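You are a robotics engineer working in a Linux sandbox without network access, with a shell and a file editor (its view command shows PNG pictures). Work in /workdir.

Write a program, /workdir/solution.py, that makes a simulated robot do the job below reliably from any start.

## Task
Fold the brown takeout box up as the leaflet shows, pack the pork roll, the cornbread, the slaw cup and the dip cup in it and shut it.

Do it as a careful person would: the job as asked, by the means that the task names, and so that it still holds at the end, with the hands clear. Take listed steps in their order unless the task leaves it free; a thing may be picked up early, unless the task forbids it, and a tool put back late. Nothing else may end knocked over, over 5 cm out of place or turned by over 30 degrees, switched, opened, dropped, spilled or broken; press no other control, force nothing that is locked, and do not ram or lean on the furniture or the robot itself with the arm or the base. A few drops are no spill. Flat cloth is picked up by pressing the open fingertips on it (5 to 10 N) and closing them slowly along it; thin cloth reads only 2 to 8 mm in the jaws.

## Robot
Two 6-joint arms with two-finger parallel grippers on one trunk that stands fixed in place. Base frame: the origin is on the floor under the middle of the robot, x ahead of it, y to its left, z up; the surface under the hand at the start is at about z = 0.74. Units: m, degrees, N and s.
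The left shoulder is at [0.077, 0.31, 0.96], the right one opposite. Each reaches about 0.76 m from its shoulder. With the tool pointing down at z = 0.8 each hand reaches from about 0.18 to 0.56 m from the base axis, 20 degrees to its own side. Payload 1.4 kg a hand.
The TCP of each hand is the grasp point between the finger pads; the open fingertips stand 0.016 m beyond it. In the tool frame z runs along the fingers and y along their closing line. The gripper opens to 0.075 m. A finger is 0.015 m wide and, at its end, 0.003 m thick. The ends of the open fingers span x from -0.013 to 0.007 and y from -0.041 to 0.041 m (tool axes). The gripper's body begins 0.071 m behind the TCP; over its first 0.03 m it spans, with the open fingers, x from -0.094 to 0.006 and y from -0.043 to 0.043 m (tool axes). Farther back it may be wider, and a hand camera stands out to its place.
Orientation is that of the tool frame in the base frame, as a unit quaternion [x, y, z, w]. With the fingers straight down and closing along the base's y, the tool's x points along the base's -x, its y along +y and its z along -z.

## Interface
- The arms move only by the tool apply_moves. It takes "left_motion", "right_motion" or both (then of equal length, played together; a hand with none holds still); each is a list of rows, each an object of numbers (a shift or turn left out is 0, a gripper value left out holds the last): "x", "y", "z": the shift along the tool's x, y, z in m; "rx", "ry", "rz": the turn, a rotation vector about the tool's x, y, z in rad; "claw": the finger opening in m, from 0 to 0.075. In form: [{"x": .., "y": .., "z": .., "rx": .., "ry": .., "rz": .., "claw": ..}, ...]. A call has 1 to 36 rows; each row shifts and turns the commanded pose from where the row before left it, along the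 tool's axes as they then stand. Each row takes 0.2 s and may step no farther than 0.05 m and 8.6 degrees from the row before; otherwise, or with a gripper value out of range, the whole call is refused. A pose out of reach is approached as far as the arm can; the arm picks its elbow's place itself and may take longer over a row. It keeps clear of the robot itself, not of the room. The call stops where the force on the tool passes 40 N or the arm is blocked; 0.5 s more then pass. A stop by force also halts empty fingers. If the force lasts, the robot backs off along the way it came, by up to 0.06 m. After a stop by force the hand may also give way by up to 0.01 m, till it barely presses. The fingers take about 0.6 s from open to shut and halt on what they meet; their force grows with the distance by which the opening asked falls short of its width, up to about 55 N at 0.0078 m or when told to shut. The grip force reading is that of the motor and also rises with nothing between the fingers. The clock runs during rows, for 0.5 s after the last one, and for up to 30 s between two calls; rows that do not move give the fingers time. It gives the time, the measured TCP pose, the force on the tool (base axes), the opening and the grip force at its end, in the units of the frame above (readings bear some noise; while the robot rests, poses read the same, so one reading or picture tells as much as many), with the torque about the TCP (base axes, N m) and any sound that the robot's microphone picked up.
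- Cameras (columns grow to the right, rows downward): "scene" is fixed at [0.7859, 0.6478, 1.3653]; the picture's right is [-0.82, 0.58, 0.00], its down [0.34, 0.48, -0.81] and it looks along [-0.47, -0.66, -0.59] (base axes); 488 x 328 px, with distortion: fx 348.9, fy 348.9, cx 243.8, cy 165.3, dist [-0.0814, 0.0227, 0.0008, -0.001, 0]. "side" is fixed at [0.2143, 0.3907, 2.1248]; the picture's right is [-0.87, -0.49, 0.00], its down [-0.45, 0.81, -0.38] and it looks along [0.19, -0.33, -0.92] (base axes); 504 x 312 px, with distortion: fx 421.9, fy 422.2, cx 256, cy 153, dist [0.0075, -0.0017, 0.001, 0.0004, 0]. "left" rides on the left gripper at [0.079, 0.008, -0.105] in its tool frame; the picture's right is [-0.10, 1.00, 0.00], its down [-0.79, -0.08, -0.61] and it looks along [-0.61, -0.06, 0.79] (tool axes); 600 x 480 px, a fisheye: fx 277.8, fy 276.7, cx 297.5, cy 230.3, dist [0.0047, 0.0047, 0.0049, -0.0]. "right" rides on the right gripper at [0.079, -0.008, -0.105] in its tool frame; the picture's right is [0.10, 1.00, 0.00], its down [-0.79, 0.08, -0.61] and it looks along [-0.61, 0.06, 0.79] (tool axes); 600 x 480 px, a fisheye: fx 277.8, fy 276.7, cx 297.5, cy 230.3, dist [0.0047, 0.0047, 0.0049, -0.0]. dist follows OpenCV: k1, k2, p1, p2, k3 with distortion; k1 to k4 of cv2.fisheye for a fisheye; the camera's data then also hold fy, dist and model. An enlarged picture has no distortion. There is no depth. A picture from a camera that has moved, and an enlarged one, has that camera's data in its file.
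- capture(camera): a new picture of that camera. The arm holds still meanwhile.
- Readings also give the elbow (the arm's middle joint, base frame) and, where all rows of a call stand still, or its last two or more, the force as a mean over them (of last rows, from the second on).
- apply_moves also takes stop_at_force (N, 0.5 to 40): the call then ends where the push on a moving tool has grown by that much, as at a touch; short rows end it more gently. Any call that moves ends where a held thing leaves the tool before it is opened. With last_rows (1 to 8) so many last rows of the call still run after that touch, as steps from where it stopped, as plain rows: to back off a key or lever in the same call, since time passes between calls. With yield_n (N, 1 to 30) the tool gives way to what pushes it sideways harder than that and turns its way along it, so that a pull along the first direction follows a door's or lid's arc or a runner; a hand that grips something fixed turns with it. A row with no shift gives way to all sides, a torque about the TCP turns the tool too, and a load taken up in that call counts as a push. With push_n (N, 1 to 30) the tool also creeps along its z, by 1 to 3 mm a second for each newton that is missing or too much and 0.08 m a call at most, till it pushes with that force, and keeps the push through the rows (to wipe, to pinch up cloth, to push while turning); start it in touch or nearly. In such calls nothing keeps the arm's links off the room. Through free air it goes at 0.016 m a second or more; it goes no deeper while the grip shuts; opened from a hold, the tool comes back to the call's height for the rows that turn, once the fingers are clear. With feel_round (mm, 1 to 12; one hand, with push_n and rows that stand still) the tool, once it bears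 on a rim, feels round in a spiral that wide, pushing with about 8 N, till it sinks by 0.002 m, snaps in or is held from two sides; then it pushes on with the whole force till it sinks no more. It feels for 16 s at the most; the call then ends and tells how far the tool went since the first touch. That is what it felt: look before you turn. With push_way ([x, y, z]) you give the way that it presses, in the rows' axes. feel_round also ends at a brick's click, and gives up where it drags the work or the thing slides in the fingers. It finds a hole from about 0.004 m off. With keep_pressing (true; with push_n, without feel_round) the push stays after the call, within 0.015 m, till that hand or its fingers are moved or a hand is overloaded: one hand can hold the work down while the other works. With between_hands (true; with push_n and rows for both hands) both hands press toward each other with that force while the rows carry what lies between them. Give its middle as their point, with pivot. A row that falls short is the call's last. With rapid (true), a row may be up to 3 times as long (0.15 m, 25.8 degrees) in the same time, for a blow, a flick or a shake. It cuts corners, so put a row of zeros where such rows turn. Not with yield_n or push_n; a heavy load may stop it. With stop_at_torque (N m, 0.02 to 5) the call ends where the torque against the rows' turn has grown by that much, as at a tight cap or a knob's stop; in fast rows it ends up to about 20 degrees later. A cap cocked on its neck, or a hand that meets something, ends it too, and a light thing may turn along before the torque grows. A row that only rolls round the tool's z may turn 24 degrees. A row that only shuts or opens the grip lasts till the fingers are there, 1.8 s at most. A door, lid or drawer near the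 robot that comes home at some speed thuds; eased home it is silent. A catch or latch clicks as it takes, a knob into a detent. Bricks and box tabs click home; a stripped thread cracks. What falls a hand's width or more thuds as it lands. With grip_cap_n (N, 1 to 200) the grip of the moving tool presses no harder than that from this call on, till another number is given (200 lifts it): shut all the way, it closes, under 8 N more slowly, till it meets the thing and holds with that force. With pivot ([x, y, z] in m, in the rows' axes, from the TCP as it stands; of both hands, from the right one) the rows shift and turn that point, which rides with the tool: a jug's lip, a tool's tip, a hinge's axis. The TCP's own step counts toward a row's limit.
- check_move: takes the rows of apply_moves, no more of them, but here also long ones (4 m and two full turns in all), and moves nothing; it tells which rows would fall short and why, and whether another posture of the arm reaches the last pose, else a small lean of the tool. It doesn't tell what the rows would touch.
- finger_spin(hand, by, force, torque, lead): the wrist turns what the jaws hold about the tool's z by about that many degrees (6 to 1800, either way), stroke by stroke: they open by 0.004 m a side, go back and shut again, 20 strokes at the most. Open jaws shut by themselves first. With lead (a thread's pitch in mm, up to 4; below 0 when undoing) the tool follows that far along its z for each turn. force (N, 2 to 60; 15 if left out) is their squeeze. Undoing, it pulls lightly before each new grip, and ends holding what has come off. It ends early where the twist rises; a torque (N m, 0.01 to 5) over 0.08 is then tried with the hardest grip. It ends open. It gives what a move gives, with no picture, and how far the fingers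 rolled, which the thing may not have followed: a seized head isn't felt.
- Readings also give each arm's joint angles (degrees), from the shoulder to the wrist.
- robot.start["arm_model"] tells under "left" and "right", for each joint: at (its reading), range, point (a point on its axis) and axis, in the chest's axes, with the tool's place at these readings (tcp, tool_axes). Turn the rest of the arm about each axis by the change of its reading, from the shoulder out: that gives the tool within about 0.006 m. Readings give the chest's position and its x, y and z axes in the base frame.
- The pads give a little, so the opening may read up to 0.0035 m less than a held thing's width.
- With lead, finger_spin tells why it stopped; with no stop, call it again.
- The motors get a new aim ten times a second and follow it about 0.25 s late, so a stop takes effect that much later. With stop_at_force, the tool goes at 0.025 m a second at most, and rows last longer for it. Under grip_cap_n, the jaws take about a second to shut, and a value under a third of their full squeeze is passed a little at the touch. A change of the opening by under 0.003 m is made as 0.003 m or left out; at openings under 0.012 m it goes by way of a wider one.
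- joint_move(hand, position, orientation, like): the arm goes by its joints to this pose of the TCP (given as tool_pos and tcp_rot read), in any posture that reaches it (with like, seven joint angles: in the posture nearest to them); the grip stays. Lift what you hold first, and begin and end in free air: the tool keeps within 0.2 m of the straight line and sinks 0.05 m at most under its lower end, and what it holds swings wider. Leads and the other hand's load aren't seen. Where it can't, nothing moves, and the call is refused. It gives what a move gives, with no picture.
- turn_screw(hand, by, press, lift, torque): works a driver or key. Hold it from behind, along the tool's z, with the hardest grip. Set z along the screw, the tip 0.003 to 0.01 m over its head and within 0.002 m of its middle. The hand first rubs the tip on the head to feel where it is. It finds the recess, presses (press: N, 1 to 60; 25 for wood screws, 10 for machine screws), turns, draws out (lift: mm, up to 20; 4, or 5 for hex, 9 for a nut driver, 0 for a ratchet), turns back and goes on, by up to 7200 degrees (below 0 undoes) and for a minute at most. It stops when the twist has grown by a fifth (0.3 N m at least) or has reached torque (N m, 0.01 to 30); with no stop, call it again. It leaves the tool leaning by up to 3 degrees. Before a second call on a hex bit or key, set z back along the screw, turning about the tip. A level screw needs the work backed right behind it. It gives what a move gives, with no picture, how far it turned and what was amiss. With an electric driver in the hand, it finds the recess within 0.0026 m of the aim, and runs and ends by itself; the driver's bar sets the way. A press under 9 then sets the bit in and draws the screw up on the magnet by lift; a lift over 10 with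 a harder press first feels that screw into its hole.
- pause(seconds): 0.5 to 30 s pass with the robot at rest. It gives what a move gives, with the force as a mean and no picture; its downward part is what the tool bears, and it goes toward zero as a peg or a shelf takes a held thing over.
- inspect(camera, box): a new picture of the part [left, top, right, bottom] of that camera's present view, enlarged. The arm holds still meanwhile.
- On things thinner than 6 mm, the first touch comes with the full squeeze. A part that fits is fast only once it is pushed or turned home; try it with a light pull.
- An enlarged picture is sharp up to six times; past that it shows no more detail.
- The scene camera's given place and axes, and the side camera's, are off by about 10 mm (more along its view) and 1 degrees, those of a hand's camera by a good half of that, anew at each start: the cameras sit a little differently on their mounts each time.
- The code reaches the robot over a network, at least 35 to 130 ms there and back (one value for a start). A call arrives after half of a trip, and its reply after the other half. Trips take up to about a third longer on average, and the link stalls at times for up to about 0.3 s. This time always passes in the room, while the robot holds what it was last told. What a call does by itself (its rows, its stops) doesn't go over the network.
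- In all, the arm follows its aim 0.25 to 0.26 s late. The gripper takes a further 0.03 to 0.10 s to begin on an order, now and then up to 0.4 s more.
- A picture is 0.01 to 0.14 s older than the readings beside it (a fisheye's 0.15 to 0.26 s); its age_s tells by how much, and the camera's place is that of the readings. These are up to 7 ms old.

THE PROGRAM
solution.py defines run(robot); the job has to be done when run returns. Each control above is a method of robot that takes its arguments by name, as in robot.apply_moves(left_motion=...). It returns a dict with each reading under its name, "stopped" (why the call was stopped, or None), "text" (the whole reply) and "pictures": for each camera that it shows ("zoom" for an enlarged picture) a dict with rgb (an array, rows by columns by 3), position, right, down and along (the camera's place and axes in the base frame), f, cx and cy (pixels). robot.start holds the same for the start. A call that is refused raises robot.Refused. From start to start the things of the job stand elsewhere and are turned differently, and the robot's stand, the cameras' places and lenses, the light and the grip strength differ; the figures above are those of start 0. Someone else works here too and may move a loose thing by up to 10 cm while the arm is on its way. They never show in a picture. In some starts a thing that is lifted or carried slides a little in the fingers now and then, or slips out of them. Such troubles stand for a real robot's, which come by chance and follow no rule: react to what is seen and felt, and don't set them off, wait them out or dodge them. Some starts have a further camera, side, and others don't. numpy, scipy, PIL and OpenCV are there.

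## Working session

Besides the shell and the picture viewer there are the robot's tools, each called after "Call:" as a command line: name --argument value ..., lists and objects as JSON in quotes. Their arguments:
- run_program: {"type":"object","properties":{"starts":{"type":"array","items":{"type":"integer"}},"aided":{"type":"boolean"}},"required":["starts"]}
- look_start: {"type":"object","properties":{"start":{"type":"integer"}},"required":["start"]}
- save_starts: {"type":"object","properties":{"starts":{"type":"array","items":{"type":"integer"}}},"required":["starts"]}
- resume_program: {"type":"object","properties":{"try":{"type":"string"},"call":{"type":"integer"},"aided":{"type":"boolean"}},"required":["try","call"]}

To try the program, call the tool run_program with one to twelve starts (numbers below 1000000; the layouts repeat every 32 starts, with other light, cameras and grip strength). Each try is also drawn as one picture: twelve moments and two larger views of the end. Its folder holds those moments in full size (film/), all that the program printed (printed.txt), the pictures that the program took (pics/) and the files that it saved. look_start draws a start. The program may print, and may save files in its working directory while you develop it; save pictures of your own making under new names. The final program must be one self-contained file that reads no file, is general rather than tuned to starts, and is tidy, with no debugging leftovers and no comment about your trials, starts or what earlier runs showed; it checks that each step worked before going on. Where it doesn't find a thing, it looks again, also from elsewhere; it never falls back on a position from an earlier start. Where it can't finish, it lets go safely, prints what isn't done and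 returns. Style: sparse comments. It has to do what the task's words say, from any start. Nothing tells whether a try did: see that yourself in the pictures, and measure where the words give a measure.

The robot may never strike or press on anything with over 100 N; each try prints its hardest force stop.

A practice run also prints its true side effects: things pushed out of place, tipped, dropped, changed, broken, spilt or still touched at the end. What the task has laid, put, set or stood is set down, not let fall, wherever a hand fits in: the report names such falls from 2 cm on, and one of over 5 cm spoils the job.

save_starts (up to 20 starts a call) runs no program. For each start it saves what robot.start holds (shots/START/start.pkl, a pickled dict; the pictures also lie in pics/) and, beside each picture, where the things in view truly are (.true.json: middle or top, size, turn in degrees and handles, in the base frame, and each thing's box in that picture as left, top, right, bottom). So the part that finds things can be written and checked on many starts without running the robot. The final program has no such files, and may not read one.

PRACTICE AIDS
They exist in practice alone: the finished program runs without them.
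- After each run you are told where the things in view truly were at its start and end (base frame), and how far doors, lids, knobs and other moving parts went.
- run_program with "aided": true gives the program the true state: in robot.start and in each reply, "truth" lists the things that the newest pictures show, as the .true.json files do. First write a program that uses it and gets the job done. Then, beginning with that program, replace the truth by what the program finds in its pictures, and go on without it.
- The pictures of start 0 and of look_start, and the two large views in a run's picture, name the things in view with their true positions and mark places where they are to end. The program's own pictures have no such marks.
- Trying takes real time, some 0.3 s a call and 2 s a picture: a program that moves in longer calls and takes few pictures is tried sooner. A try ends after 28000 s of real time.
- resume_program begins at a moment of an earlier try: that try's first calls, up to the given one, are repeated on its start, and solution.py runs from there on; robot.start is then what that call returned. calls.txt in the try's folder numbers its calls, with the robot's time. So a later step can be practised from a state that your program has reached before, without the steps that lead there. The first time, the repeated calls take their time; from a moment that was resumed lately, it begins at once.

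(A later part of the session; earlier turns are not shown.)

```bash
cd /workdir && cut -c1-200 runs/072_start17/log.txt | head -14; ls -d runs/06[5-9]* runs/07[0-3]*; for r in runs/06[6-9]_start17 runs/07[01]_start17; do echo "-- $r"; cut -c1-170 $r/log.txt | tail -22; done | head -130
```

```text
14 40 [ 0.5 -1.  -2.7] [-4.6  3.8 17.4] 0.0092 33.6 [405 -244 175] fw=90 iw=110 ls=90 top=70
18 15 [ 1.8 -1.9 -5.2] [-3.5  4.3 19.2] 0.0098 18.3 [405 -244 175] fw=90 iw=101 ls=90 top=79
NOTE left heard: click, click
18 15 [ 1.8 -1.9 -5.3] [-2.8  2.6 19.9] 0.0098 18.3 [405 -244 175] fw=90 iw=101 ls=90 top=79
18 8 [  2.8  -1.8 -16.2] [ 0.4 -0.7 15.1] 0.0106 10.2 [405 -243 175] fw=90 iw=99 ls=90 top=81
[405 -243 175] fw=90 iw=99 ls=90 top=81
best 0.9603429077667622 [-0.1 -0.1  0.1] [ 0.1 -0.5 -0.9] [ 0.5  0.8 -0.4] 0.040290453
3 [-0.6  1.7 -1.2] [-5.6 -1.   3.6] [404 -244 174] fw=90 iw=99 ls=90 top=81
7 [ 0.2  1.7 -1.6] [-5.5 -1.   8.1] [404 -244 174] fw=90 iw=99 ls=90 top=81
11 [-0.1  2.3 -2. ] [-4.9  0.3 11.7] [404 -244 174] fw=90 iw=99 ls=90 top=81
15 [ 0.1  2.8 -2.1] [-3.1 -0.4 16.2] [404 -244 174] fw=90 iw=99 ls=90 top=81
19 [ 0.6  3.3 -2.4] [-0.3 -0.5 20.1] [404 -244 174] fw=90 iw=99 ls=90 top=81
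up [404 -244 174] fw=90 iw=99 lfe=90 ls=90 top=81
open [404 -245 174] fw=90 iw=98 lfe=90 ls=90 top=81
runs/065_start17
runs/066_start17
runs/067_start17
runs/068_start17
runs/069_start17
runs/070_start17
runs/071_start17
runs/072_start17
runs/073_start17
-- runs/066_start17
plan 0.95 left inner [69. 99. 96.] z [-0.4  0.1 -0.9] x [ 0.9  0.2 -0.4] pin [ 0. 60.] [ 0.  -0.3 -0.9] t 2
   inner -0 0 11 err [ 0.7  2.1 -1.9] push [0.5 1.8 2. ] pin [ 0.1 -1.8] [402 -246 176] iw=11 lfe=84 ls=89
   inner 4 8 12 err [ 1.1  0.  -6.4] push [1.7 1.4 4.6] pin [ 0.1 -1.8] [402 -246 176] iw=13 lfe=84 ls=89
   inner 12 16 20 err [ 1.6 -7.1 -6. ] push [1.7 2.1 4.1] pin [ 0.1 -1.6] [402 -246 176] fw=7 iw=20 lfe=84 ls=89 top=6
   inner 25 24 28 err [ 1.8 -8.4  1.9] push [-0.4  4.2 -2.2] pin [ 0.1 -1.4] [402 -246 176] fw=17 iw=36 lfe=84 ls=89 top=15
   inner 42 30 36 err [ 2.1 -3.8 -5. ] push [-0.1  3.3 -1.2] pin [ 0.  -1.1] [402 -246 176] fw=24 iw=66 lfe=84 ls=89 top=20
   inner 60 33 42 err [2.3 8.5 2. ] push [-0.5  2.6 -2.1] pin [-0.1 -1. ] [402 -246 176] fw=57 iw=69 lfe=86 ls=88 top=17
   inner 78 36 45 err [1.2 9.5 3.8] push [-0.9  1.5 -3.3] pin [-0.  -0.5] [402 -246 176] fw=78 iw=67 lfe=88 ls=87 top=16
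   inner 90 60 26 err [0.6 6.2 4. ] push [-0.8  0.8 -4.2] pin [ 0.1 -0.1] [402 -246 176] fw=87 iw=72 lfe=89 ls=87 top=16
   inner 90 60 51 err [-0.7  7.8  6.6] push [-2.1  1.6 -7.5] pin [ 0.1 -0.1] [402 -246 176] fw=90 iw=81 lfe=90 ls=87 top=16
   inner 90 60 72 err [ 0.   0.3 -4.9] push [-1.3  1.1 -6.4] pin [0.1 0. ] [402 -246 176] fw=89 iw=121 lfe=90 ls=87 top=16
   inner 90 60 89 err [-0.6 -0.9 -0.9] push [-1.5  1.6 -7.5] pin [0.1 0. ] [402 -246 176] fw=90 iw=132 lfe=90 ls=88 top=16
   inner 90 60 99 err [ 0.9 -0.4  5.8] push [-2.3  2.6 -8.4] pin [-0.  0.] [402 -246 176] fw=90 iw=132 lfe=90 ls=88 top=21
clamp 0.0157 [ 0.4 -0.9  6.9] [402 -246 176] fw=90 iw=128 lfe=90 ls=88 top=37
down 0.0146 [ 2.4 -1.6  4.5] [402 -246 176] fw=90 iw=127 lfe=90 ls=88 top=42
open [402 -246 176] fw=85 iw=107 lfe=89 ls=88 top=27
-- runs/067_start17
NIP top 0 right 0.56 [  0. -24.   1.  40.] level -2.0
   press A (-8.0 -0.2 3.0) B (69.0 -0.3 1.0) phi -1.5 w 75.0 F [-1.  1. 10.] [402 -249 176] 0 iw 0.1 fw -0.0
   close 4 A (-8.1 -1.0 3.4) B (56.5 -0.9 1.2) phi -2.0 w 62.7 F [ 1. -1.  9.] [403 -246 176] 0 iw -0.0 fw -0.0
   top 0 A (-9.8 0.8 1.4) B (36.1 0.0 40.1) phi 40.1 w 58.0 F [-3.  1. 18.] [403 -246 176] 8 iw -1.3 fw -0.1
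slipped [403 -246 176] lfe=84 ls=89 top=8
LOOK [403 -246 176] lfe=84 ls=89 top=8
plan 0.95 left inner [69. 99. 96.] z [-0.4  0.1 -0.9] x [ 0.9  0.2 -0.4] pin [ 0. 60.] [ 0.  -0.3 -0.9] t 2
   inner -0 8 -1 err [-3.7  2.5  1.4] push [0.5 2.2 1.1] pin [ 0.1 -1.3] [403 -246 176] lfe=84 ls=89 top=7
   inner 4 8 12 err [-3.4 -0.7 -3.8] push [1.8 2.  3.8] pin [ 0.1 -1.2] [403 -246 176] lfe=84 ls=89 top=10
   inner 12 16 20 err [-3.2 -9.7 -6.5] push [2.6 2.8 4.2] pin [ 0.2 -1.1] [403 -246 176] fw=5 iw=4 lfe=84 ls=89 top=16
   inner 25 24 28 err [-2.  -8.   4.8] push [ 0.6  5.  -2.8] pin [ 0.1 -0.8] [403 -246 176] fw=12 iw=14 lfe=84 ls=89 top=41
   inner 42 30 36 err [ 9.2 15.1 -2.2] push [-0.   1.6 -1.4] pin [ 0.1 -0.3] [403 -246 176] lfe=84 ls=89 top=37
   inner 60 33 42 err [ 1.6 14.9 -0.6] push [ 0.1  0.5 -1. ] pin [ 0.1 -0.2] [403 -246 176] lfe=84 ls=89 top=37
   inner 78 36 45 err [ 3.1 -1.4 -6.8] push [ 0.2  0.1 -0.7] pin [0.  0.4] [403 -246 176] lfe=84 ls=89 top=37
   inner 90 60 26 err [ 0.7 -2.9 -6. ] push [ 0.1  0.2 -0.8] pin [-0.   0.9] [403 -246 176] lfe=84 ls=89 top=37
   inner 90 60 51 err [ 4.1 -1.5 -6.8] push [-0.1  0.3 -1.1] pin [0.  0.7] [403 -246 176] lfe=84 ls=89 top=37
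   inner 90 60 72 err [ 5.4 -3.7 -8.6] push [ 0.1  0.1 -1. ] pin [0.1 0.7] [403 -246 176] lfe=84 ls=89 top=37
   inner 90 60 89 err [ 1.2  1.  -4. ] push [ 0.2 -0.2 -0.7] pin [0.1 1. ] [403 -246 176] lfe=84 ls=89 top=37
   inner 90 60 99 err [  0.5   3.  -12.8] push [ 0.4 -0.6  1.6] pin [0.1 1. ] [403 -246 176] lfe=84 ls=89 top=37
clamp 0.0 [-0.3 -1.3 -7.3] [403 -246 176] lfe=84 ls=89 top=37
down 0.0 [  8.3 -11.1 -16.2] [403 -246 176] lfe=84 ls=89 top=37
open [403 -246 176] lfe=84 ls=89 top=37
-- runs/068_start17
NIP top 18 right 0.55 [  0. -24.   1.  40.] level -3.2
   press A (-9.2 0.3 3.2) B (67.8 0.5 2.6) phi -0.4 w 75.0 F [ 1. -1. 12.] [403 -243 176] 19 iw -0.8 fw -0.1
   close 5 A (-10.0 -0.2 3.3) B (51.9 -0.2 2.8) phi -0.5 w 59.9 F [ 2. -1.  9.] [403 -241 176] 19 iw 0.1 fw -0.1
   top 0 A (-10.5 0.8 1.4) B (33.4 0.6 38.4) phi 40.2 w 55.4 F [-0.  2. 16.] [403 -242 176] 51 iw 11.6 fw -0.1
slipped [403 -242 176] lfe=84 ls=89 top=22
LOOK [403 -242 176] lfe=84 ls=89 top=22
plan 0.95 left inner [64. 99. 96.] z [-0.4  0.1 -0.9] x [ 0.9  0.2 -0.4] pin [  0. 120.] [ 0.  0. -1.] t 1
   inner -0 22 -1 err [-2.4 -0.3 -1. ] push [0.8 0.6 2. ] pin [-0.2 -0.4] [403 -242 176] lfe=84 ls=89 top=21
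   inner 3 42 4 err [-2.  -9.3 -7.1] push [2.  1.3 4.2] pin [-0.5 -0.8] [403 -242 176] iw=2 lfe=84 ls=89 top=29
   inner 10 55 8 err [-1.2 -4.5  3.7] push [ 0.1  3.  -1.9] pin [-0.5 -0.6] [403 -242 176] fw=10 iw=9 lfe=84 ls=89 top=47
   inner 24 62 13 err [-0.6 -2.7 -1.3] push [ 0.3  3.3 -1.5] pin [-0.6 -0.7] [403 -242 176 t1] fw=13 iw=12 lfe=84 ls=89 top=69
   inner 42 64 16 err [ -0.6 -10.4  -6. ] push [ 0.6  3.9 -1.4] pin [-0.4 -0.6] [403 -242 176 t3] bw=3 fw=13 iw=11 lfe=84 ls=89 top=88
   inner 61 65 18 err [ 7.8 14.7 -2.9] push [ 0.2  0.4 -1. ] pin [-0.3 -0.1] [403 -242 176] lfe=84 top=49
   inner 78 65 20 err [ 5.  -0.2 -4.7] push [-0.3 -0.2 -1.1] pin [-0.3  0.1] [403 -242 176] lfe=84 top=49
   inner 90 80 10 err [-0.3 -1.8 -4.4] push [-0.1  0.5 -0.9] pin [-0.3  0.1] [403 -242 176] lfe=84 top=49
   inner 90 80 33 err [ 1.2 -3.2 -5.5] push [-0.1  0.5 -1.1] pin [-0.3  0.1] [403 -242 176] lfe=84 top=49
   inner 90 80 52 err [ 3.2 -6.8 -7.3] push [ 0.1  0.4 -1.2] pin [-0.2  0.3] [403 -242 176] lfe=84 top=49
   inner 90 80 69 err [ 1.7 -3.1 -4.3] push [ 0.4  0.1 -0.6] pin [-0.3  0.1] [403 -242 176] lfe=84 top=49
   inner 90 80 79 err [-4.3  4.8  3.2] push [-0.2  0.7 -1.2] pin [-0.3  0.1] [403 -242 176] lfe=84 top=49
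clamp 0.0 [-1.1 -2.8 -8.1] [403 -242 176] lfe=84 top=49
down 0.0 [  5.8  -9.4 -16. ] [403 -242 176] lfe=84 top=49
open [403 -242 176] lfe=84 top=49
-- runs/069_start17
plan 0.85 left inner [57. 89. 96.] z [-0.6  0.  -0.8] x [ 0.8 -0.1 -0.6] pin [ 0. 60.] [ 0.  -0.3 -0.9] t 2
   inner -0 22 -1 err [-4.3 -0.6  0.2] push [ 3.  -1.7  3.2] pin [-0.  -0.7] [403 -242 176] lfe=84 ls=89 top=22
   inner 8 27 4 err [-4.1 -2.1 -1.4] push [ 4.  -1.6  5.3] pin [ 0.  -1.1] [403 -242 176] fw=2 iw=4 lfe=84 ls=89 top=33
   inner 22 27 4 err [-3.6 -0.1  0.2] push [ 5.5 -3.1  6.3] pin [ 0.  -1.2] [403 -242 176] fw=13 iw=6 lfe=84 ls=89 top=39
   inner 38 27 4 err [-2.1 -9.4 -7.1] push [ 6.  -2.3  6.5] pin [ 0.1 -1.1] [403 -242 176] fw=17 iw=8 lfe=84 ls=89 top=45
   inner 55 27 4 err [-1.4 -7.  -4.6] push [ 4.4 -0.   3.9] pin [ 0.1 -1. ] [403 -242 176] fw=32 iw=10 lfe=84 ls=89 top=53
   inner 72 27 4 err [1.2 3.1 3.4] push [ 0.8  2.1 -0.9] pin [ 0.1 -1. ] [403 -242 176] fw=61 iw=8 lfe=86 ls=87 top=46
   inner 90 27 4 err [1.6 3.2 2.4] push [ 0.7  1.2 -1.2] pin [ 0.1 -0.5] [403 -242 176] fw=80 iw=8 lfe=89 ls=87 top=44
   inner 55 22 2 err [ 1.8  3.3 -2.5] push [ 5.3 -4.8  6.4] pin [0.2 0.3] [403 -242 176] fw=54 iw=3 lfe=86 ls=87 top=30
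   inner 45 22 2 err [1.3 2.1 2.6] push [ 0.9 -0.8  0.8] pin [0.2 0.3] [403 -242 176] fw=45 iw=2 lfe=84 ls=87 top=28
   inner 62 24 3 err [0.9 2.  3.3] push [0.5 0.5 0.3] pin [ 0.2 -0.4] [403 -242 176] fw=62 iw=2 lfe=86 ls=87 top=28
   inner 78 26 4 err [0.9 3.6 1.2] push [0.7 0.8 0.2] pin [ 0.1 -1.2] [403 -242 176] fw=78 iw=2 lfe=88 ls=87 top=31
   inner 90 35 6 err [ 1.4  3.5 -1.4] push [ 0.7  1.  -1. ] pin [ 0.1 -1.3] [403 -242 176] fw=90 iw=4 lfe=91 ls=87 top=38
   inner 90 80 -17 err [  0.8 -10.8   3.8] push [-0.6  0.4 -2.8] pin [0.1 0.4] [403 -242 176] fw=90 iw=5 lfe=91 ls=87 top=41
   inner 90 80 10 err [ 1.2 -5.3 -0.5] push [-0.9  0.8 -4.8] pin [0.1 0.8] [403 -242 176] fw=90 iw=11 lfe=92 ls=88 top=73
   inner 90 80 33 err [ 0.9 -2.7  0.9] push [-1.   0.9 -6.2] pin [0.1 0.7] [403 -242 176] fw=90 iw=11 lfe=91 ls=90 top=92
   inner 90 80 52 err [-0.   3.7  4.6] push [-1.7  1.1 -8.1] pin [0.1 0.7] [403 -242 176] fw=90 iw=14 lfe=90 ls=90 top=98
   inner 90 80 69 err [-3.7  1.2  9.3] push [-1.9  1.4 -9.4] pin [-0.   0.7] [403 -242 176] fw=90 iw=31 lfe=90 ls=90 top=98
   inner 90 80 79 err [-5.2 -1.2 15.1] push [ -3.5   3.1 -11.5] pin [-0.   0.9] [403 -242 176] fw=90 iw=51 lfe=90 ls=90 top=98
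clamp 0.0171 [-9.   2.2 18.9] [403 -242 176] fw=90 iw=60 lfe=90 ls=90 top=97
down 0.0165 [-7.   2.9 16.6] [403 -243 176] fw=90 iw=61 lfe=90 ls=90 top=97
open [404 -243 176] fw=86 iw=44 lfe=89 ls=90 top=84
-- runs/070_start17
   inner 38 27 4 err [ -0.6 -10.1  -8.2] push [ 5.  -1.6  5.9] pin [-0.2 -0.9] [403 -242 176] fw=17 iw=8 lfe=84 ls=89 top=46
   inner 55 27 4 err [ -0.3 -10.7  -6.7] push [2.7 1.3 3.1] pin [-0.2 -0.8] [403 -242 176] fw=30 iw=10 lfe=84 ls=89 top=52
   inner 72 27 4 err [0.2 2.2 3.2] push [ 0.3  2.2 -0.9] pin [-0.2 -0.6] [403 -242 176] fw=63 iw=7 lfe=87 ls=87 top=43
   inner 90 27 4 err [0.2 0.9 2.5] push [ 0.1  1.8 -1.5] pin [-0.3 -0.5] [403 -242 176] fw=80 iw=7 lfe=89 ls=87 top=42
   inner 55 22 2 err [ 1.7  1.1 -0.4] push [ 3.6 -3.1  4.8] pin [-0.   0.1] [403 -242 176] fw=54 iw=3 lfe=86 ls=87 top=29
   inner 45 22 2 err [1.2 3.1 6.3] push [-1.   0.8 -1.4] pin [-0.   0.1] [403 -242 176] fw=46 iw=2 lfe=84 ls=87 top=28
   inner 62 24 3 err [-0.5  1.3  3.8] push [-0.4  1.2 -0.7] pin [-0.1 -0.5] [403 -242 176] fw=62 iw=2 lfe=86 ls=87 top=28
   inner 78 26 4 err [-0.3  2.7  2.3] push [ 0.2  1.2 -0.7] pin [-0.1 -0.7] [403 -242 176] fw=78 iw=2 lfe=88 ls=87 top=31
   inner 90 35 6 err [ 0.7  3.4 -0.4] push [ 0.5  1.3 -1.7] pin [-0. -1.] [403 -242 176] fw=90 iw=5 lfe=91 ls=87 top=38
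   inner 90 80 -22 err [ 0.2 -7.9  1.9] push [-0.5 -0.  -3.6] pin [0.1 0.1] [403 -242 176] fw=90 iw=6 lfe=91 ls=87 top=41
   inner 90 80 10 err [ 0.6 -7.3 -3.2] push [-0.5  0.6 -6.2] pin [-0.   0.1] [403 -242 176] fw=90 iw=11 lfe=91 ls=88 top=77
   inner 90 80 36 err [ 1.1 -6.6  0.1] push [-1.   1.  -9.8] pin [-0.   0.1] [403 -242 176] fw=90 iw=12 lfe=90 ls=90 top=98
   inner 90 80 57 err [-0.7  2.9  1.3] push [-1.1  0.9 -9.9] pin [-0.   0.1] [403 -242 176] fw=90 iw=30 lfe=90 ls=90 top=98
   inner 90 80 69 err [ 0.5  0.6 -2.8] push [-0.4  0.1 -8.1] pin [-0.   0.1] [403 -242 176] fw=90 iw=53 lfe=90 ls=90 top=98
NOTE stopped in row 3 (left hand): the held thing left the tool; the commanded pose is now the measured one
clamp 0.0258 4.4 [-5.6  7.3 -1.5] [404 -243 176] fw=90 iw=61 lfe=90 ls=90 top=97
clamp 0.0224 12.6 [-5.8  6.5 -1.2] [404 -243 175] fw=90 iw=73 lfe=90 ls=90 top=88
clamp 0.0168 19.8 [-5.7  5.1 -0.9] [404 -243 175] fw=90 iw=93 lfe=91 ls=90 top=75
clamp 0.0104 15.5 [-5.9  3.  -0.4] [404 -244 175] fw=90 iw=109 lfe=91 ls=90 top=69
clamp 0.0092 33.5 [-5.5  2.9 -0.7] [405 -244 175] fw=90 iw=110 lfe=90 ls=90 top=70
down 0.0092 [-3.5  3.5 -2.7] [405 -244 175] fw=90 iw=110 lfe=90 ls=90 top=70
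open [405 -244 175] fw=90 iw=106 lfe=90 ls=90 top=70
-- runs/071_start17
open [405 -243 175] fw=64 iw=62 lfe=88 ls=90 top=56
3 [ 4.7 -1.5 -1.4] [ 1.1 -4.8  5.5] [405 -243 175] fw=50 iw=64 lfe=88 ls=90 top=57
8 [ 5.2 -2.1 -4.2] [-1.8  3.9 10.5] [405 -243 175] fw=50 iw=64 lfe=88 ls=90 top=57
13 [ 7.1 -1.8 -5.4] [ 1.4 -2.7 12.3] [405 -243 175] fw=50 iw=64 lfe=88 ls=90 top=57
18 [ 9.2 -1.9 -7.1] [ 0.6  1.1 18. ] [405 -243 175] fw=50 iw=64 lfe=88 ls=90 top=57
NOTE left stopped in row 3 (left hand): the arm was blocked (hand on something outside); the commanded pose is now the measured one
24 [ 2.1 -2.6 -1. ] [ 0.7 -0.9  3.3] [405 -244 175] fw=50 iw=64 lfe=88 ls=90 top=57
NOTE left stopped in row 7 (left hand): the arm was blocked (hand on something outside); the commanded pose is now the measured one
30 [ 1.6  0.3 -0.8] [-0.8  2.7  1.3] [406 -244 175] fw=50 iw=64 lfe=88 ls=90 top=57
up [404 -244 175] fw=50 iw=63 lfe=88 ls=90 top=56
[404 -244 175] fw=50 iw=63 lfe=88 ls=90 top=56
```

```bash
cd /workdir && cat dev/front.py | cut -c1-220 | head -120
```

```text
CHAIN = ('front', 'top', 'inner')


class Rollover:
    """One finger carries the front wall up and the inner wall over; the other closes on the wall from outside."""

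    def __init__(self, box, along, pitch, flip, under):
        self.box, self.along, self.pitch, self.flip = box, along, pitch, flip
        self.O, self.M = box.bent({'front': 0}).hinge('front')
        now = [box.angles[n] for n in CHAIN]
        self.steps = []
        for state, width, force, roll in ((now, 0, 0.5, under), ((6, 15, 5), 0, 1, under), ((14, 24, 10), 0, 1.5, under), ((26, 33, 16), 0, 1.5, under), ((42, 40, 22), 0, 1.5, under / 2), ((58, 46, 26), 0.03, 1.5, 0), ((
                                          ((88, 64, 48), 0.06, 3, 0), ((89, 72, 60), 0.05, 3, 0), ((90, 80, 72), 0.036, 3, 0), ((90, 86, 82), 0.02, 2, 0), ((90, 90, 90), 0.008, 1, 0)):
            state = np.maximum(state, now)
            b = box.bent(dict(zip(CHAIN, state)))
            H, N = b.hinge('inner')
            R = self.axes(roll)
            P = H + N @ vec(0.036 if sum(state) < 60 else 0.039, along, 0)
            away = unit(vec(*-N[:2, 2], max(-N[2, 2], 0)))
            if sum(state) < 170:
                tip = P + away * standoff(b, 'inner', P, away, R[None])[0] + R[:, 1] * np.sign(R[:, 1] @ self.M[:, 0]) * width / 2
            else:
                tip = P + away * CARD / 2 + UP * lowest(R) + self.M[:, 0] * width / 2
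            push = unit(N[:, 2] - 2 * away) * force if sum(state) < 150 else -UP * force - self.M[:, 0] * 1
            self.steps.append((tip, R, push, width, b))

    def axes(self, roll):
        return self.M @ ry(-roll) @ rx(self.pitch) @ frame(-UP, vec(0, self.flip, 0))

    def rate(self, hand, things):
        lee, room = 99, 1
        for tip, R, _, width, b in self.steps[::2]:
            a, c, _ = rate(hand, R[None], [(tip, b, CHAIN)], width, things)
            lee, room = min(lee, a[0]), min(room, c[0])
        return lee, room

    def swept(self, hand, n=8):
        parts = [coarse(*arm_balls(hand, tip, R, width)) for tip, R, _, width, _ in self.steps[:n]]
        return np.concatenate([p[0] for p in parts]), np.concatenate([p[1] for p in parts])


def plan_front(B, things, hands=('left', 'right')):
    options = []
    for hand in hands:
        for along in (-0.025, 0, 0.025):
            for flip in (1, -1):
                for pitch in range(-30, 31, 10):
                    for under in (-20, 0):
                        f = Rollover(B, along, pitch, flip, under)
                        lee, room = f.rate(hand, things)
                        options.append((min(lee / 15, room / 0.01, 1) - abs(pitch) / 200 - under / 200, hand, f, lee, room))
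    options.sort(key=lambda o: -o[0])
    best = None
    for score, hand, f, lee, room in options[:8]:
        if best and best[0] > score: break
        p = plan_pin('left' if hand == 'right' else 'right', [B.w(x, y, CARD) for x in (-0.06, 0, 0.06) for y in (0.0, 0.03)], [f.steps[0][4], f.steps[7][4]], things, f.swept(hand, 13))
        log(hand, f.along, f.pitch, f.flip, '%.2f lee %.0f room %.0f pin %.2f' % (score, lee, room * 1000, p[0]), B.b(p[1]) * 1000, np.round(p[3]))
        if best is None or min(score, p[0] + 0.25) > best[0]:
            best = min(score, p[0] + 0.25), hand, f, p
    return best


def follow(a, h, way, look=None):
    spot, grip = h.goal
    anchor, counter, drift = h.pos, np.zeros(3), np.zeros(3)
    for k, (tip, R, push, width, b) in enumerate(way):
        for again in range(3):
            moved = (h.pos - anchor) * [1, 1, 0]
            counter -= moved * 60
            together(a, [(tip + moved + drift, R, push, ZERO, width, 2)], h, [(spot, grip, counter - push * [1, 1, 0] - UP * h.load)], step=0.02, grip_cap_n=30)
            error = tip + (h.pos - anchor) * [1, 1, 0] - a.pos
            drift = np.clip(drift + 0.7 * error, -0.025, 0.025)
            r = look() if look and again == 0 else a.last
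            log([int(b.angles[n]) for n in CHAIN], 'err', -error @ b.R * 1000, 'push', a.push @ b.R, 'w %.0f' % (a.width * 1000), tstr(r))
            if a.short: return False
            if norm(error) < 0.006: break
    return True
```

```bash
cd /workdir && grep -n "^def \|^class " src/c_see.py && sed -n '/^def refine/,/^def locate/p' src/c_see.py | head -120 && sed -n '/^def fit_box/,/^def [a-z_]*(/p' src/c_see.py
```

```text
3:def project(lens, Q):
21:def sights(lens, uv):
31:def told_pose(picture):
36:def sample(image, uv):
43:def ramp(x, low, high):
47:def pierce(eye, rays, slab):
55:def balance(picture):
66:class Shot:
105:def card(r, g, b):
121:def locate(thing, shots, spread, gaps, count=2000, screens=()):
141:def find_edges(shot, tint, P, N, reach):
156:def carried(names):
161:def refine(thing, shots, reaches, free=(0.03, 0.03, 8), hinges=None, skip=()):
199:def outline_share(box, shots):
210:def evidence(box, name, picked, shots):
223:def scan(box, name, shots, unknown):
232:def find_fingertip(picture, gains, guess, up):
254:def find_blank(shots):
269:def find_leaflet(shots):
278:def find_food(name, shots, near, spread, screens, floor=TABLE):
301:def find_table(shots, box):
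327:def fit_box(box, shots, turned, spread):
def refine(thing, shots, reaches, free=(0.03, 0.03, 8), hinges=None, skip=()):
    """Fits the thing's pose, the named hinges and the cameras' places to the outlines; tells how many points agree in each picture."""
    hinges = hinges or {}
    own = 3 + len(hinges)
    sigma = np.concatenate([free, list(hinges.values())] + [shot.doubt for shot in shots]) + 1e-7
    done = np.zeros(len(sigma))
    for reach in reaches:
        rows, offsets, pixels, counts = [], [], [], []
        for k, shot in enumerate(shots):
            P, N, owner = thing.contour(shot.eye)
            offset, pixel = find_edges(shot, thing.tint, P, N, reach + 0.5 * shot.doubt[0])
            P, N, owner, pixel, offset = (a[np.isfinite(offset) & ~carried(skip)[owner]] for a in (P, N, owner, pixel, offset))
            J = np.zeros((len(P), len(sigma)))
            J[:, :2], J[:, 2] = N[:, :2], np.radians(np.cross(P - thing.c, N)[:, 2])
            for i, name in enumerate(hinges):
                O, M = thing.hinge(name)
                J[:, 3 + i] = -np.radians(np.cross(P - O, N) @ M[:, 1]) * CARRIES[owner, NAMES.index(name)]
            J[:, own + 6 * k:own + 6 * k + 6] = -np.c_[N, np.cross(P - shot.eye, N)]
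            rows.append(J * sigma)
            offsets.append(offset)
            pixels.append(pixel)
            counts.append(np.full(len(P), k))
        J, offset, pixel = (np.concatenate(a) for a in (rows, offsets, pixels))
        noise, error = np.hypot(0.6 * pixel, 0.0005), offset
        for share in (1, 0.5, 0.25, 0.15, 0.15):
            scale = np.maximum(reach * share, noise)
            weight = 1 / (1 + (error / scale / 1.5) ** 2) ** 2 / scale ** 2
            x = np.linalg.solve(J.T @ (J * weight[:, None]) + np.eye(len(sigma)), J.T @ (weight * offset) - done)
            error = offset - J @ x
        done, x = done + x, x * sigma
        thing.set(*(thing.pose + x[:3]))
        for name, turn in zip(hinges, x[3:]):
            thing.angles[name] += turn
        for shot, change in zip(shots, x[own:].reshape(-1, 6)):
            shot.eye, shot.R = shot.eye + change[:3], expm(change[3:]) @ shot.R
    return np.bincount(np.concatenate(counts)[np.abs(error) < 2 * noise], minlength=len(shots))


def outline_share(box, shots):
    """The share of the box's visible outline at which the pictures show an edge, and how many points that is of."""
    found = seen = 0
    for shot in shots:
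        P, N, _ = box.contour(shot.eye)
        offset, pixel = find_edges(shot, 'card', P, N, 0.005)
        shown = np.isfinite(shot.read('card', P - N * 0.006) + shot.read('card', P + N * 0.006))
        found, seen = found + (shown & (np.abs(offset) < np.maximum(0.002, pixel))).sum(), seen + shown.sum()
    return found / max(seen, 1), seen


def evidence(box, name, picked, shots):
    """How well the picked edges, which that hinge carries, show in the pictures."""
    total, (O, M) = 0.0, box.hinge(name)
    for shot in shots:
        P, N, hidden, backed = box.edges(shot.eye, picked)
        inside, outside = (shot.read('card', P + N * gap) for gap in (-0.002, 0.002))
        light = shot.read('light', P[:, None] + N[:, None] * np.arange(-0.002, 0.0021, 0.001)[:, None])
        step = ramp(np.abs(light[:, 2:] - light[:, :-2]).max(1), 0.04, 0.2)
        value = np.where(backed, 0.7 * step + inside - 1.3, inside - outside - 0.5)
        total += np.nansum(value * ~hidden * ramp(norm(np.cross(P - O, M[:, 1])), 0.005, 0.035))
    return total


def scan(box, name, shots, unknown):
    """The angle of the hinge that shows best, leaning a little toward the expected one."""
    picked = (carried([name]) & ~carried(unknown))[OWNER]
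    angles = np.arange(-50 if name.endswith(' ear') else 0, 131, 1.0 if name in ('back', 'lid') else 2.0)
    scores = np.array([evidence(box.bent({name: angle}), name, picked, shots) for angle in angles])
    scan.last = angles, scores  #D
    return angles[np.argmax(scores + 1.5 * np.exp(-((angles - box.angles[name]) / 10) ** 2))]


def find_fingertip(picture, gains, guess, up):
    """The pixel of a dark finger's apex, if it stands before card."""
    k, r, up = 4, 20, unit(up)
    side = vec(-up[1], up[0])
    a, b = np.meshgrid(*[np.arange(-r * k, r * k + 1) / k] * 2)
    uv = guess + a[..., None] * side - b[..., None] * up
    rgb = sample(np.float32(picture['rgb']), uv) * gains
    red, brown = rgb[..., 0], card(*cv2.split(cv2.GaussianBlur(rgb, (0, 0), 0.8 * k)))
    low, high = np.percentile(red, (2, 60))
    count, labels, stats, _ = cv2.connectedComponentsWithStats(np.uint8(red < (low + high) / 2))
    if not high > low + 50 or count < 2:
        return None
    largest = 1 + np.argmax(stats[1:, 4])
    finger, top = labels == largest, stats[largest, 1]
    x = np.nonzero(finger[top:top + 3 * k])[1].mean()
    if not (5 * k < top < (2 * r - 10) * k and 7 * k < x < (2 * r - 7) * k and finger[-1].any() and finger[top + 8 * k].sum() < 19 * k):
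        return None
    window = np.s_[top - 4 * k:top + 8 * k, int(x) - 7 * k:int(x) + 7 * k]
    around = cv2.dilate(np.uint8(finger), np.ones((4 * k + 1, 4 * k + 1)))[window] == 0
    return guess + (x / k - r) * side - (top / k - r) * up if brown[window][around].min() > 0.5 else None


def find_blank(shots):
    """The flat blank, with the cameras' places fitted to it; None if it isn't seen."""
    rough = Box(0.45, 0, 0)
    locate(rough, shots, (0.3, 0.5, 180), (0.04, 0.035, 0.025), 9000)
    tries = []
    for box in (rough, Box(*rough.w(0, 0.15, 0)[:2], rough.yaw + 180)):
        copies = [copy.copy(shot) for shot in shots]
        locate(box, copies, (0.06, 0.06, 10), (0.025, 0.02, 0.015), 600)
        tries.append((refine(box, copies, (0.04, 0.025, 0.015, 0.008, 0.004, 0.002)).sum(), box, copies))
    (worse, *_), (count, box, copies) = sorted(tries, key=lambda t: t[0])
    shots[:] = copies
    log('   blank', count, worse)  #D
    return box if count > 100 and count > 1.2 * worse else None


def find_leaflet(shots):
    for _ in range(3):
        leaflet = Leaflet(0.6, 0, 0)
        fit, seen = locate(leaflet, shots, (0.4, 0.7, 180), (0.04, 0.03, 0.02, 0.012, 0.008), 15000)
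        if fit > 0.45 and seen > 40:
            return leaflet
    return None


def find_food(name, shots, near, spread, screens, floor=TABLE):
    """The food, if it is seen within the spread round that place."""
    kind = Food(name, 0, 0, 0)
def fit_box(box, shots, turned, spread):
    """Fits the box's pose and hinges to the pictures; tells whether they agree with it."""
    trial, shots = box.bent({}), [copy.copy(shot) for shot in shots]
    if spread:
        locate(trial, shots, (spread, spread, 250 * spread), (0.025, 0.015, 0.008) if spread > 0.05 else (0.012, 0.008), int(30000 * spread))
        refine(trial, shots, (0.012, 0.006), skip=turned)

    def fit(skip=()):
        refine(trial, shots, (0.008, 0.004, 0.002), hinges={name: 4 for name in NAMES if trial.angles[name] and name != 'inner'}, skip=skip)

    for k, name in enumerate(turned):
        fit(turned[k:])
        trial.angles[name] = scan(trial, name, shots, [n for n in turned[k + 1:] if name in lineage(n)])
    fit()
    share, seen = outline_share(trial, shots)
    log('   fit %.2f' % share, seen)  #D
    if share < 0.7 or seen < 60:
        return False
    box.set(*trial.pose)
    box.angles.update(trial.angles)
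    return True
```

```bash
cd /workdir && for d in runs/088_start*; do echo "$d: $(grep -c '^== .*ear' $d/log.txt) ear tries; $(grep PRINT $d/log.txt | sed 's/PRINT Trouble at the step//; s/(stopped in.*(\(left\|right\) hand)://' | cut -c1-75 | tr '\n' '|')"; done; grep -h "held" runs/088_start*/log.txt | grep -v "!!\|PRINT" | grep -o "\(near\|far\)=1[0-9][0-9]" | tr '\n' ' '; grep -h -A1 "crease short" runs/088_start17/log.txt runs/088_start3/log.txt| cut -c1-120 | head -24
```

```text
runs/088_start1: 8 ear tries;  "far front ear": the far front ear panel is stuck| "top": the left arm was held up  the arm was blocked (hand on something ou| "top": the left arm was held up  the force on the tool passed its limit at|PRINT Stopped: the step "top" does not succeed. Not done: top, pack, far wi|
runs/088_start10: 10 ear tries;  "far front ear": the far front ear panel is stuck| "near back ear": there is no room for the pork roll| "near back ear": there is no room for the pork roll| "near back ear": there is no room for the pork roll| "near back ear": there is no room for the pork roll|PRINT Stopped: the step "near back ear" does not succeed. Not done: near ba|
runs/088_start12: 7 ear tries;  "far front ear": the far front ear panel is stuck| "far front ear": the far front ear panel is stuck| "far front ear": the right arm was held up  the arm was blocked (hand on s|PRINT Stopped: the step "far front ear" does not succeed. Not done: far fro|
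runs/088_start13: 7 ear tries;  "near": the left arm was held up (out of reach)|PRINT Stopped: the step "top" does not succeed. Not done: top, pack, far wi|
runs/088_start17: 6 ear tries;  "top": the left arm was held up  the arm was blocked (hand on something ou|PRINT Stopped: the step "top" does not succeed. Not done: top, pack, far wi|
runs/088_start2: 7 ear tries;  "top": the left arm was held up (out of reach)|PRINT Stopped: the step "top" does not succeed. Not done: top, pack, far wi|
runs/088_start3: 8 ear tries;  "near": the near panel stays flat|PRINT Stopped: the step "near" does not succeed. Not done: near, far, top, |
runs/088_start5: 6 ear tries; PRINT Stopped: the step "top" does not succeed. Not done: top, pack, far wi|
runs/088_start7: 6 ear tries;  "far": something is in the way of the left hand| "far": the far panel stays flat| "top": the top panel stays flat| "top": the top panel stays flat| "top": the top panel stays flat|PRINT Stopped: the step "top" does not succeed. Not done: top, pack, far wi|
runs/088_start9: 3 ear tries;  "near": the near panel stays flat| "far": the left arm was held up  the arm was blocked (hand on something ou| "far": the left arm was held up  the arm was blocked (hand on something ou| "far": the left arm was held up  the arm was blocked (hand on something ou|PRINT Stopped: the step "far" does not succeed. Not done: far, far front ea|
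near=151 far=149 far=151 near=147 near=152 far=147 near=151 far=146 near=152 near=157 near=147 far=147 far=155 near=149 far=147 near=141 near=147 far=146 far=150 near=145 far=148 near=148 near=147 far=146 far=148 near=148 far=149 near=150  crease short 3.7 a 138.6 sunk 0.0 [1.1 -0. 5.6] <414 -212 174> near=135
 crease short 3.5 a 143.3 sunk 4.8 [1.4 -0. 11.2] <414 -212 174> near=138
 crease short 3.5 a 149.1 sunk 10.6 [1.6 0. 15.2] <414 -212 174> near=143
 crease short 3.9 a 150.1 sunk 11.5 [1.9 -0. 14.9] <414 -212 174> near=144
 crease short 3.9 a 151.6 sunk 13.0 [2.3 0. 14.8] <414 -212 174> near=146
 crease short 3.7 a 152.4 sunk 13.8 [2.6 -0. 14.6] <414 -212 174> near=147
 crease short 3.5 a 152.3 sunk 13.8 [2.8 0. 14.5] <414 -212 174> near=147
 crease short 3.3 a 152.8 sunk 14.3 [3.1 -0. 14.5] <414 -212 174> near=147
 crease short 3.2 a 153.0 sunk 14.4 [3.3 -0. 14.5] <414 -212 174> near=148
 crease short 2.7 a 153.6 sunk 15.0 [3.5 -0. 14.4] <414 -212 174> near=149
 crease short 2.9 a 154.6 sunk 16.1 [3.7 -0. 14.4] <414 -212 174> near=149
 held <414 -212 174> near=149 nbe=-38 nfe=-38
--
 crease short 2.4 a 135.3 sunk 0.0 [0.4 -0. 5.6] <426 -191 157> far=135
 crease short 0.9 a 141.4 sunk 6.1 [0.8 -0. 10.3] <426 -191 157> far=140
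 crease short 0.8 a 144.1 sunk 8.8 [0.6 -0. 10.9] <426 -191 157> far=142
 crease short 0.9 a 144.5 sunk 9.1 [0.6 -0. 11.1] <426 -191 157> far=143
 crease short 0.8 a 145.6 sunk 10.3 [0.7 0. 11.1] <426 -191 157> far=144
 crease short 0.7 a 146.0 sunk 10.7 [0.7 0. 11.2] <426 -191 157> far=145
 crease short 0.7 a 146.1 sunk 10.8 [0.8 -0. 11.2] <426 -191 157> far=145
 crease short 0.8 a 147.0 sunk 11.6 [0.8 -0. 11.3] <426 -191 157> far=146
 crease short 0.7 a 147.4 sunk 12.1 [0.9 -0. 11.3] <426 -191 157> far=146
 crease short 0.9 a 147.3 sunk 12.0 [1. 0. 11.4] <426 -191 157> far=146
 crease short 0.8 a 147.5 sunk 12.2 [1.1 0. 11.4] <426 -191 157> far=147
```

```bash
cd /workdir && sed -n 60,163p src/a_core.py | grep -v "^$" | head -110; cat build.py ed.py
```

```text
def cosd(a):
    return np.cos(np.radians(a))
def about(k, a):
    R = np.zeros(np.shape(a) + (3, 3))
    i, j = (k + 1) % 3, (k + 2) % 3
    R[..., k, k] = 1
    R[..., i, i] = R[..., j, j] = cosd(a)
    R[..., j, i] = sind(a)
    R[..., i, j] = -R[..., j, i]
    return R
def rx(a):
    return about(0, a)
def ry(a):
    return about(1, a)
def rz(a):
    return about(2, a)
def hor(az):
    return rz(az)[..., 0]
def lean(az, tilt):
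    """Direction that is tilted from straight down toward the azimuth."""
    return (rz(az) @ ry(180 - np.asarray(tilt)))[..., 2]
def frame(z, x):
    """Tool axes from the fingers' direction and the camera's side."""
    z = unit(z)
    y = unit(np.cross(z, x))
    return np.stack([np.cross(y, z), y, z + 0 * y], -1)
def azimuth(v):
    return np.degrees(np.arctan2(v[..., 1], v[..., 0]))
def wrap(a):
    return (a + 180) % 360 - 180
def shoulder(name):
    return vec(0.06, 0.3 * SIDE[name], 0.96)
def ik(name, tip, R):
    """Joint angles for fingertip poses, and the reach left over."""
    w = tip - R @ WRIST - shoulder(name)
    a = azimuth(w)
    L = rz(-a) @ R
    yaw = np.degrees(np.arcsin(np.clip(L[..., 1, 2], -1, 1)))
    pitch = np.degrees(np.arctan2(L[..., 0, 2], L[..., 2, 2])) % 360
    r = norm(w[..., :2]) - 0.02 - HAND * sind(pitch)
    h = w[..., 2] - HAND * cosd(pitch)
    d = np.hypot(r, h)
    el = np.arccos(np.clip((d * d - UPPER ** 2 - FORE ** 2) / (2 * UPPER * FORE), -1, 1))
    sh = np.degrees(np.arctan2(r, h) - np.arctan2(FORE * np.sin(el), UPPER + FORE * np.cos(el)))
    el = np.degrees(el) + 13.76
    roll = azimuth((rx(yaw) @ ry(-pitch) @ L)[..., 0])
    return np.stack([a, sh, el, pitch - sh - el, yaw, roll], -1), UPPER + FORE - d
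def links(name, q):
    """Shoulder, elbow, wrist joints and fingertip, and the tool's axes."""
    a, sh, el, bend, yaw, roll = np.moveaxis(q, -1, 0)
    A = rz(a)
    pts = [shoulder(name) + A[..., 0] * 0.02]
    for length, angle in ((UPPER, sh), (FORE, sh + el - 13.76), (HAND, sh + el + bend)):
        pts.append(pts[-1] + (A @ ry(angle))[..., 2] * length)
    R = A @ ry(sh + el + bend) @ rx(-yaw) @ rz(roll)
    return pts + [pts[-1] + R @ WRIST], R
def fk(name, q):
    pts, R = links(name, q)
    return pts[-1], R
def jacobian(name, q):
    """Fingertip shift and turn for each joint's turn."""
    pts, R = links(name, q)
    A = rz(q[..., 0])
    axes = [A[..., 2], A[..., 1], A[..., 1], A[..., 1], -(A @ ry(q[..., 1:4].sum(-1)))[..., 0], R[..., 2]]
    points = [shoulder(name), *pts[:4], pts[3]]
    return np.stack([np.concatenate([np.cross(a, pts[4] - p), a], -1) for a, p in zip(axes, points)], -1)
def loaded(name, q, force):
    """The angles that the soft joints must be asked for to push with this force."""
    return q + np.degrees(force @ jacobian(name, q)[..., :3, :] / GAINS)
def slack(q):
    return np.minimum(q - LIMITS[0], LIMITS[1] - q).min(-1)
#!/usr/bin/env python3
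# build.py dev [tail text from stdin] | final
import sys, glob, re
src = ''.join(open(f).read() for f in sorted(glob.glob('/workdir/src/?_*.py')))
def dev(tail=''): return src + open('/workdir/dbg/dbg.py').read() + tail
def final(): return ''.join(l for l in src.splitlines(True) if not l.rstrip().endswith('#D'))
if __name__ == '__main__':
    text = final() if sys.argv[1] == 'final' else dev(' '.join(sys.argv[2:]).replace('\\n', '\n') + '\n')
    compile(text, 'solution.py', 'exec')
    open('/workdir/solution.py', 'w').write(text); print(len(text.splitlines()), 'lines')
def sub(f,a,b,n=1):
    import glob
    f=glob.glob('/workdir/src/'+f+'*.py')[0] if '/' not in f else f
    s=open(f).read(); assert s.count(a)>=1,('missing',f,a); assert n==0 or s.count(a)==n,('count',f,a,s.count(a)); open(f,'w').write(s.replace(a,b))
```

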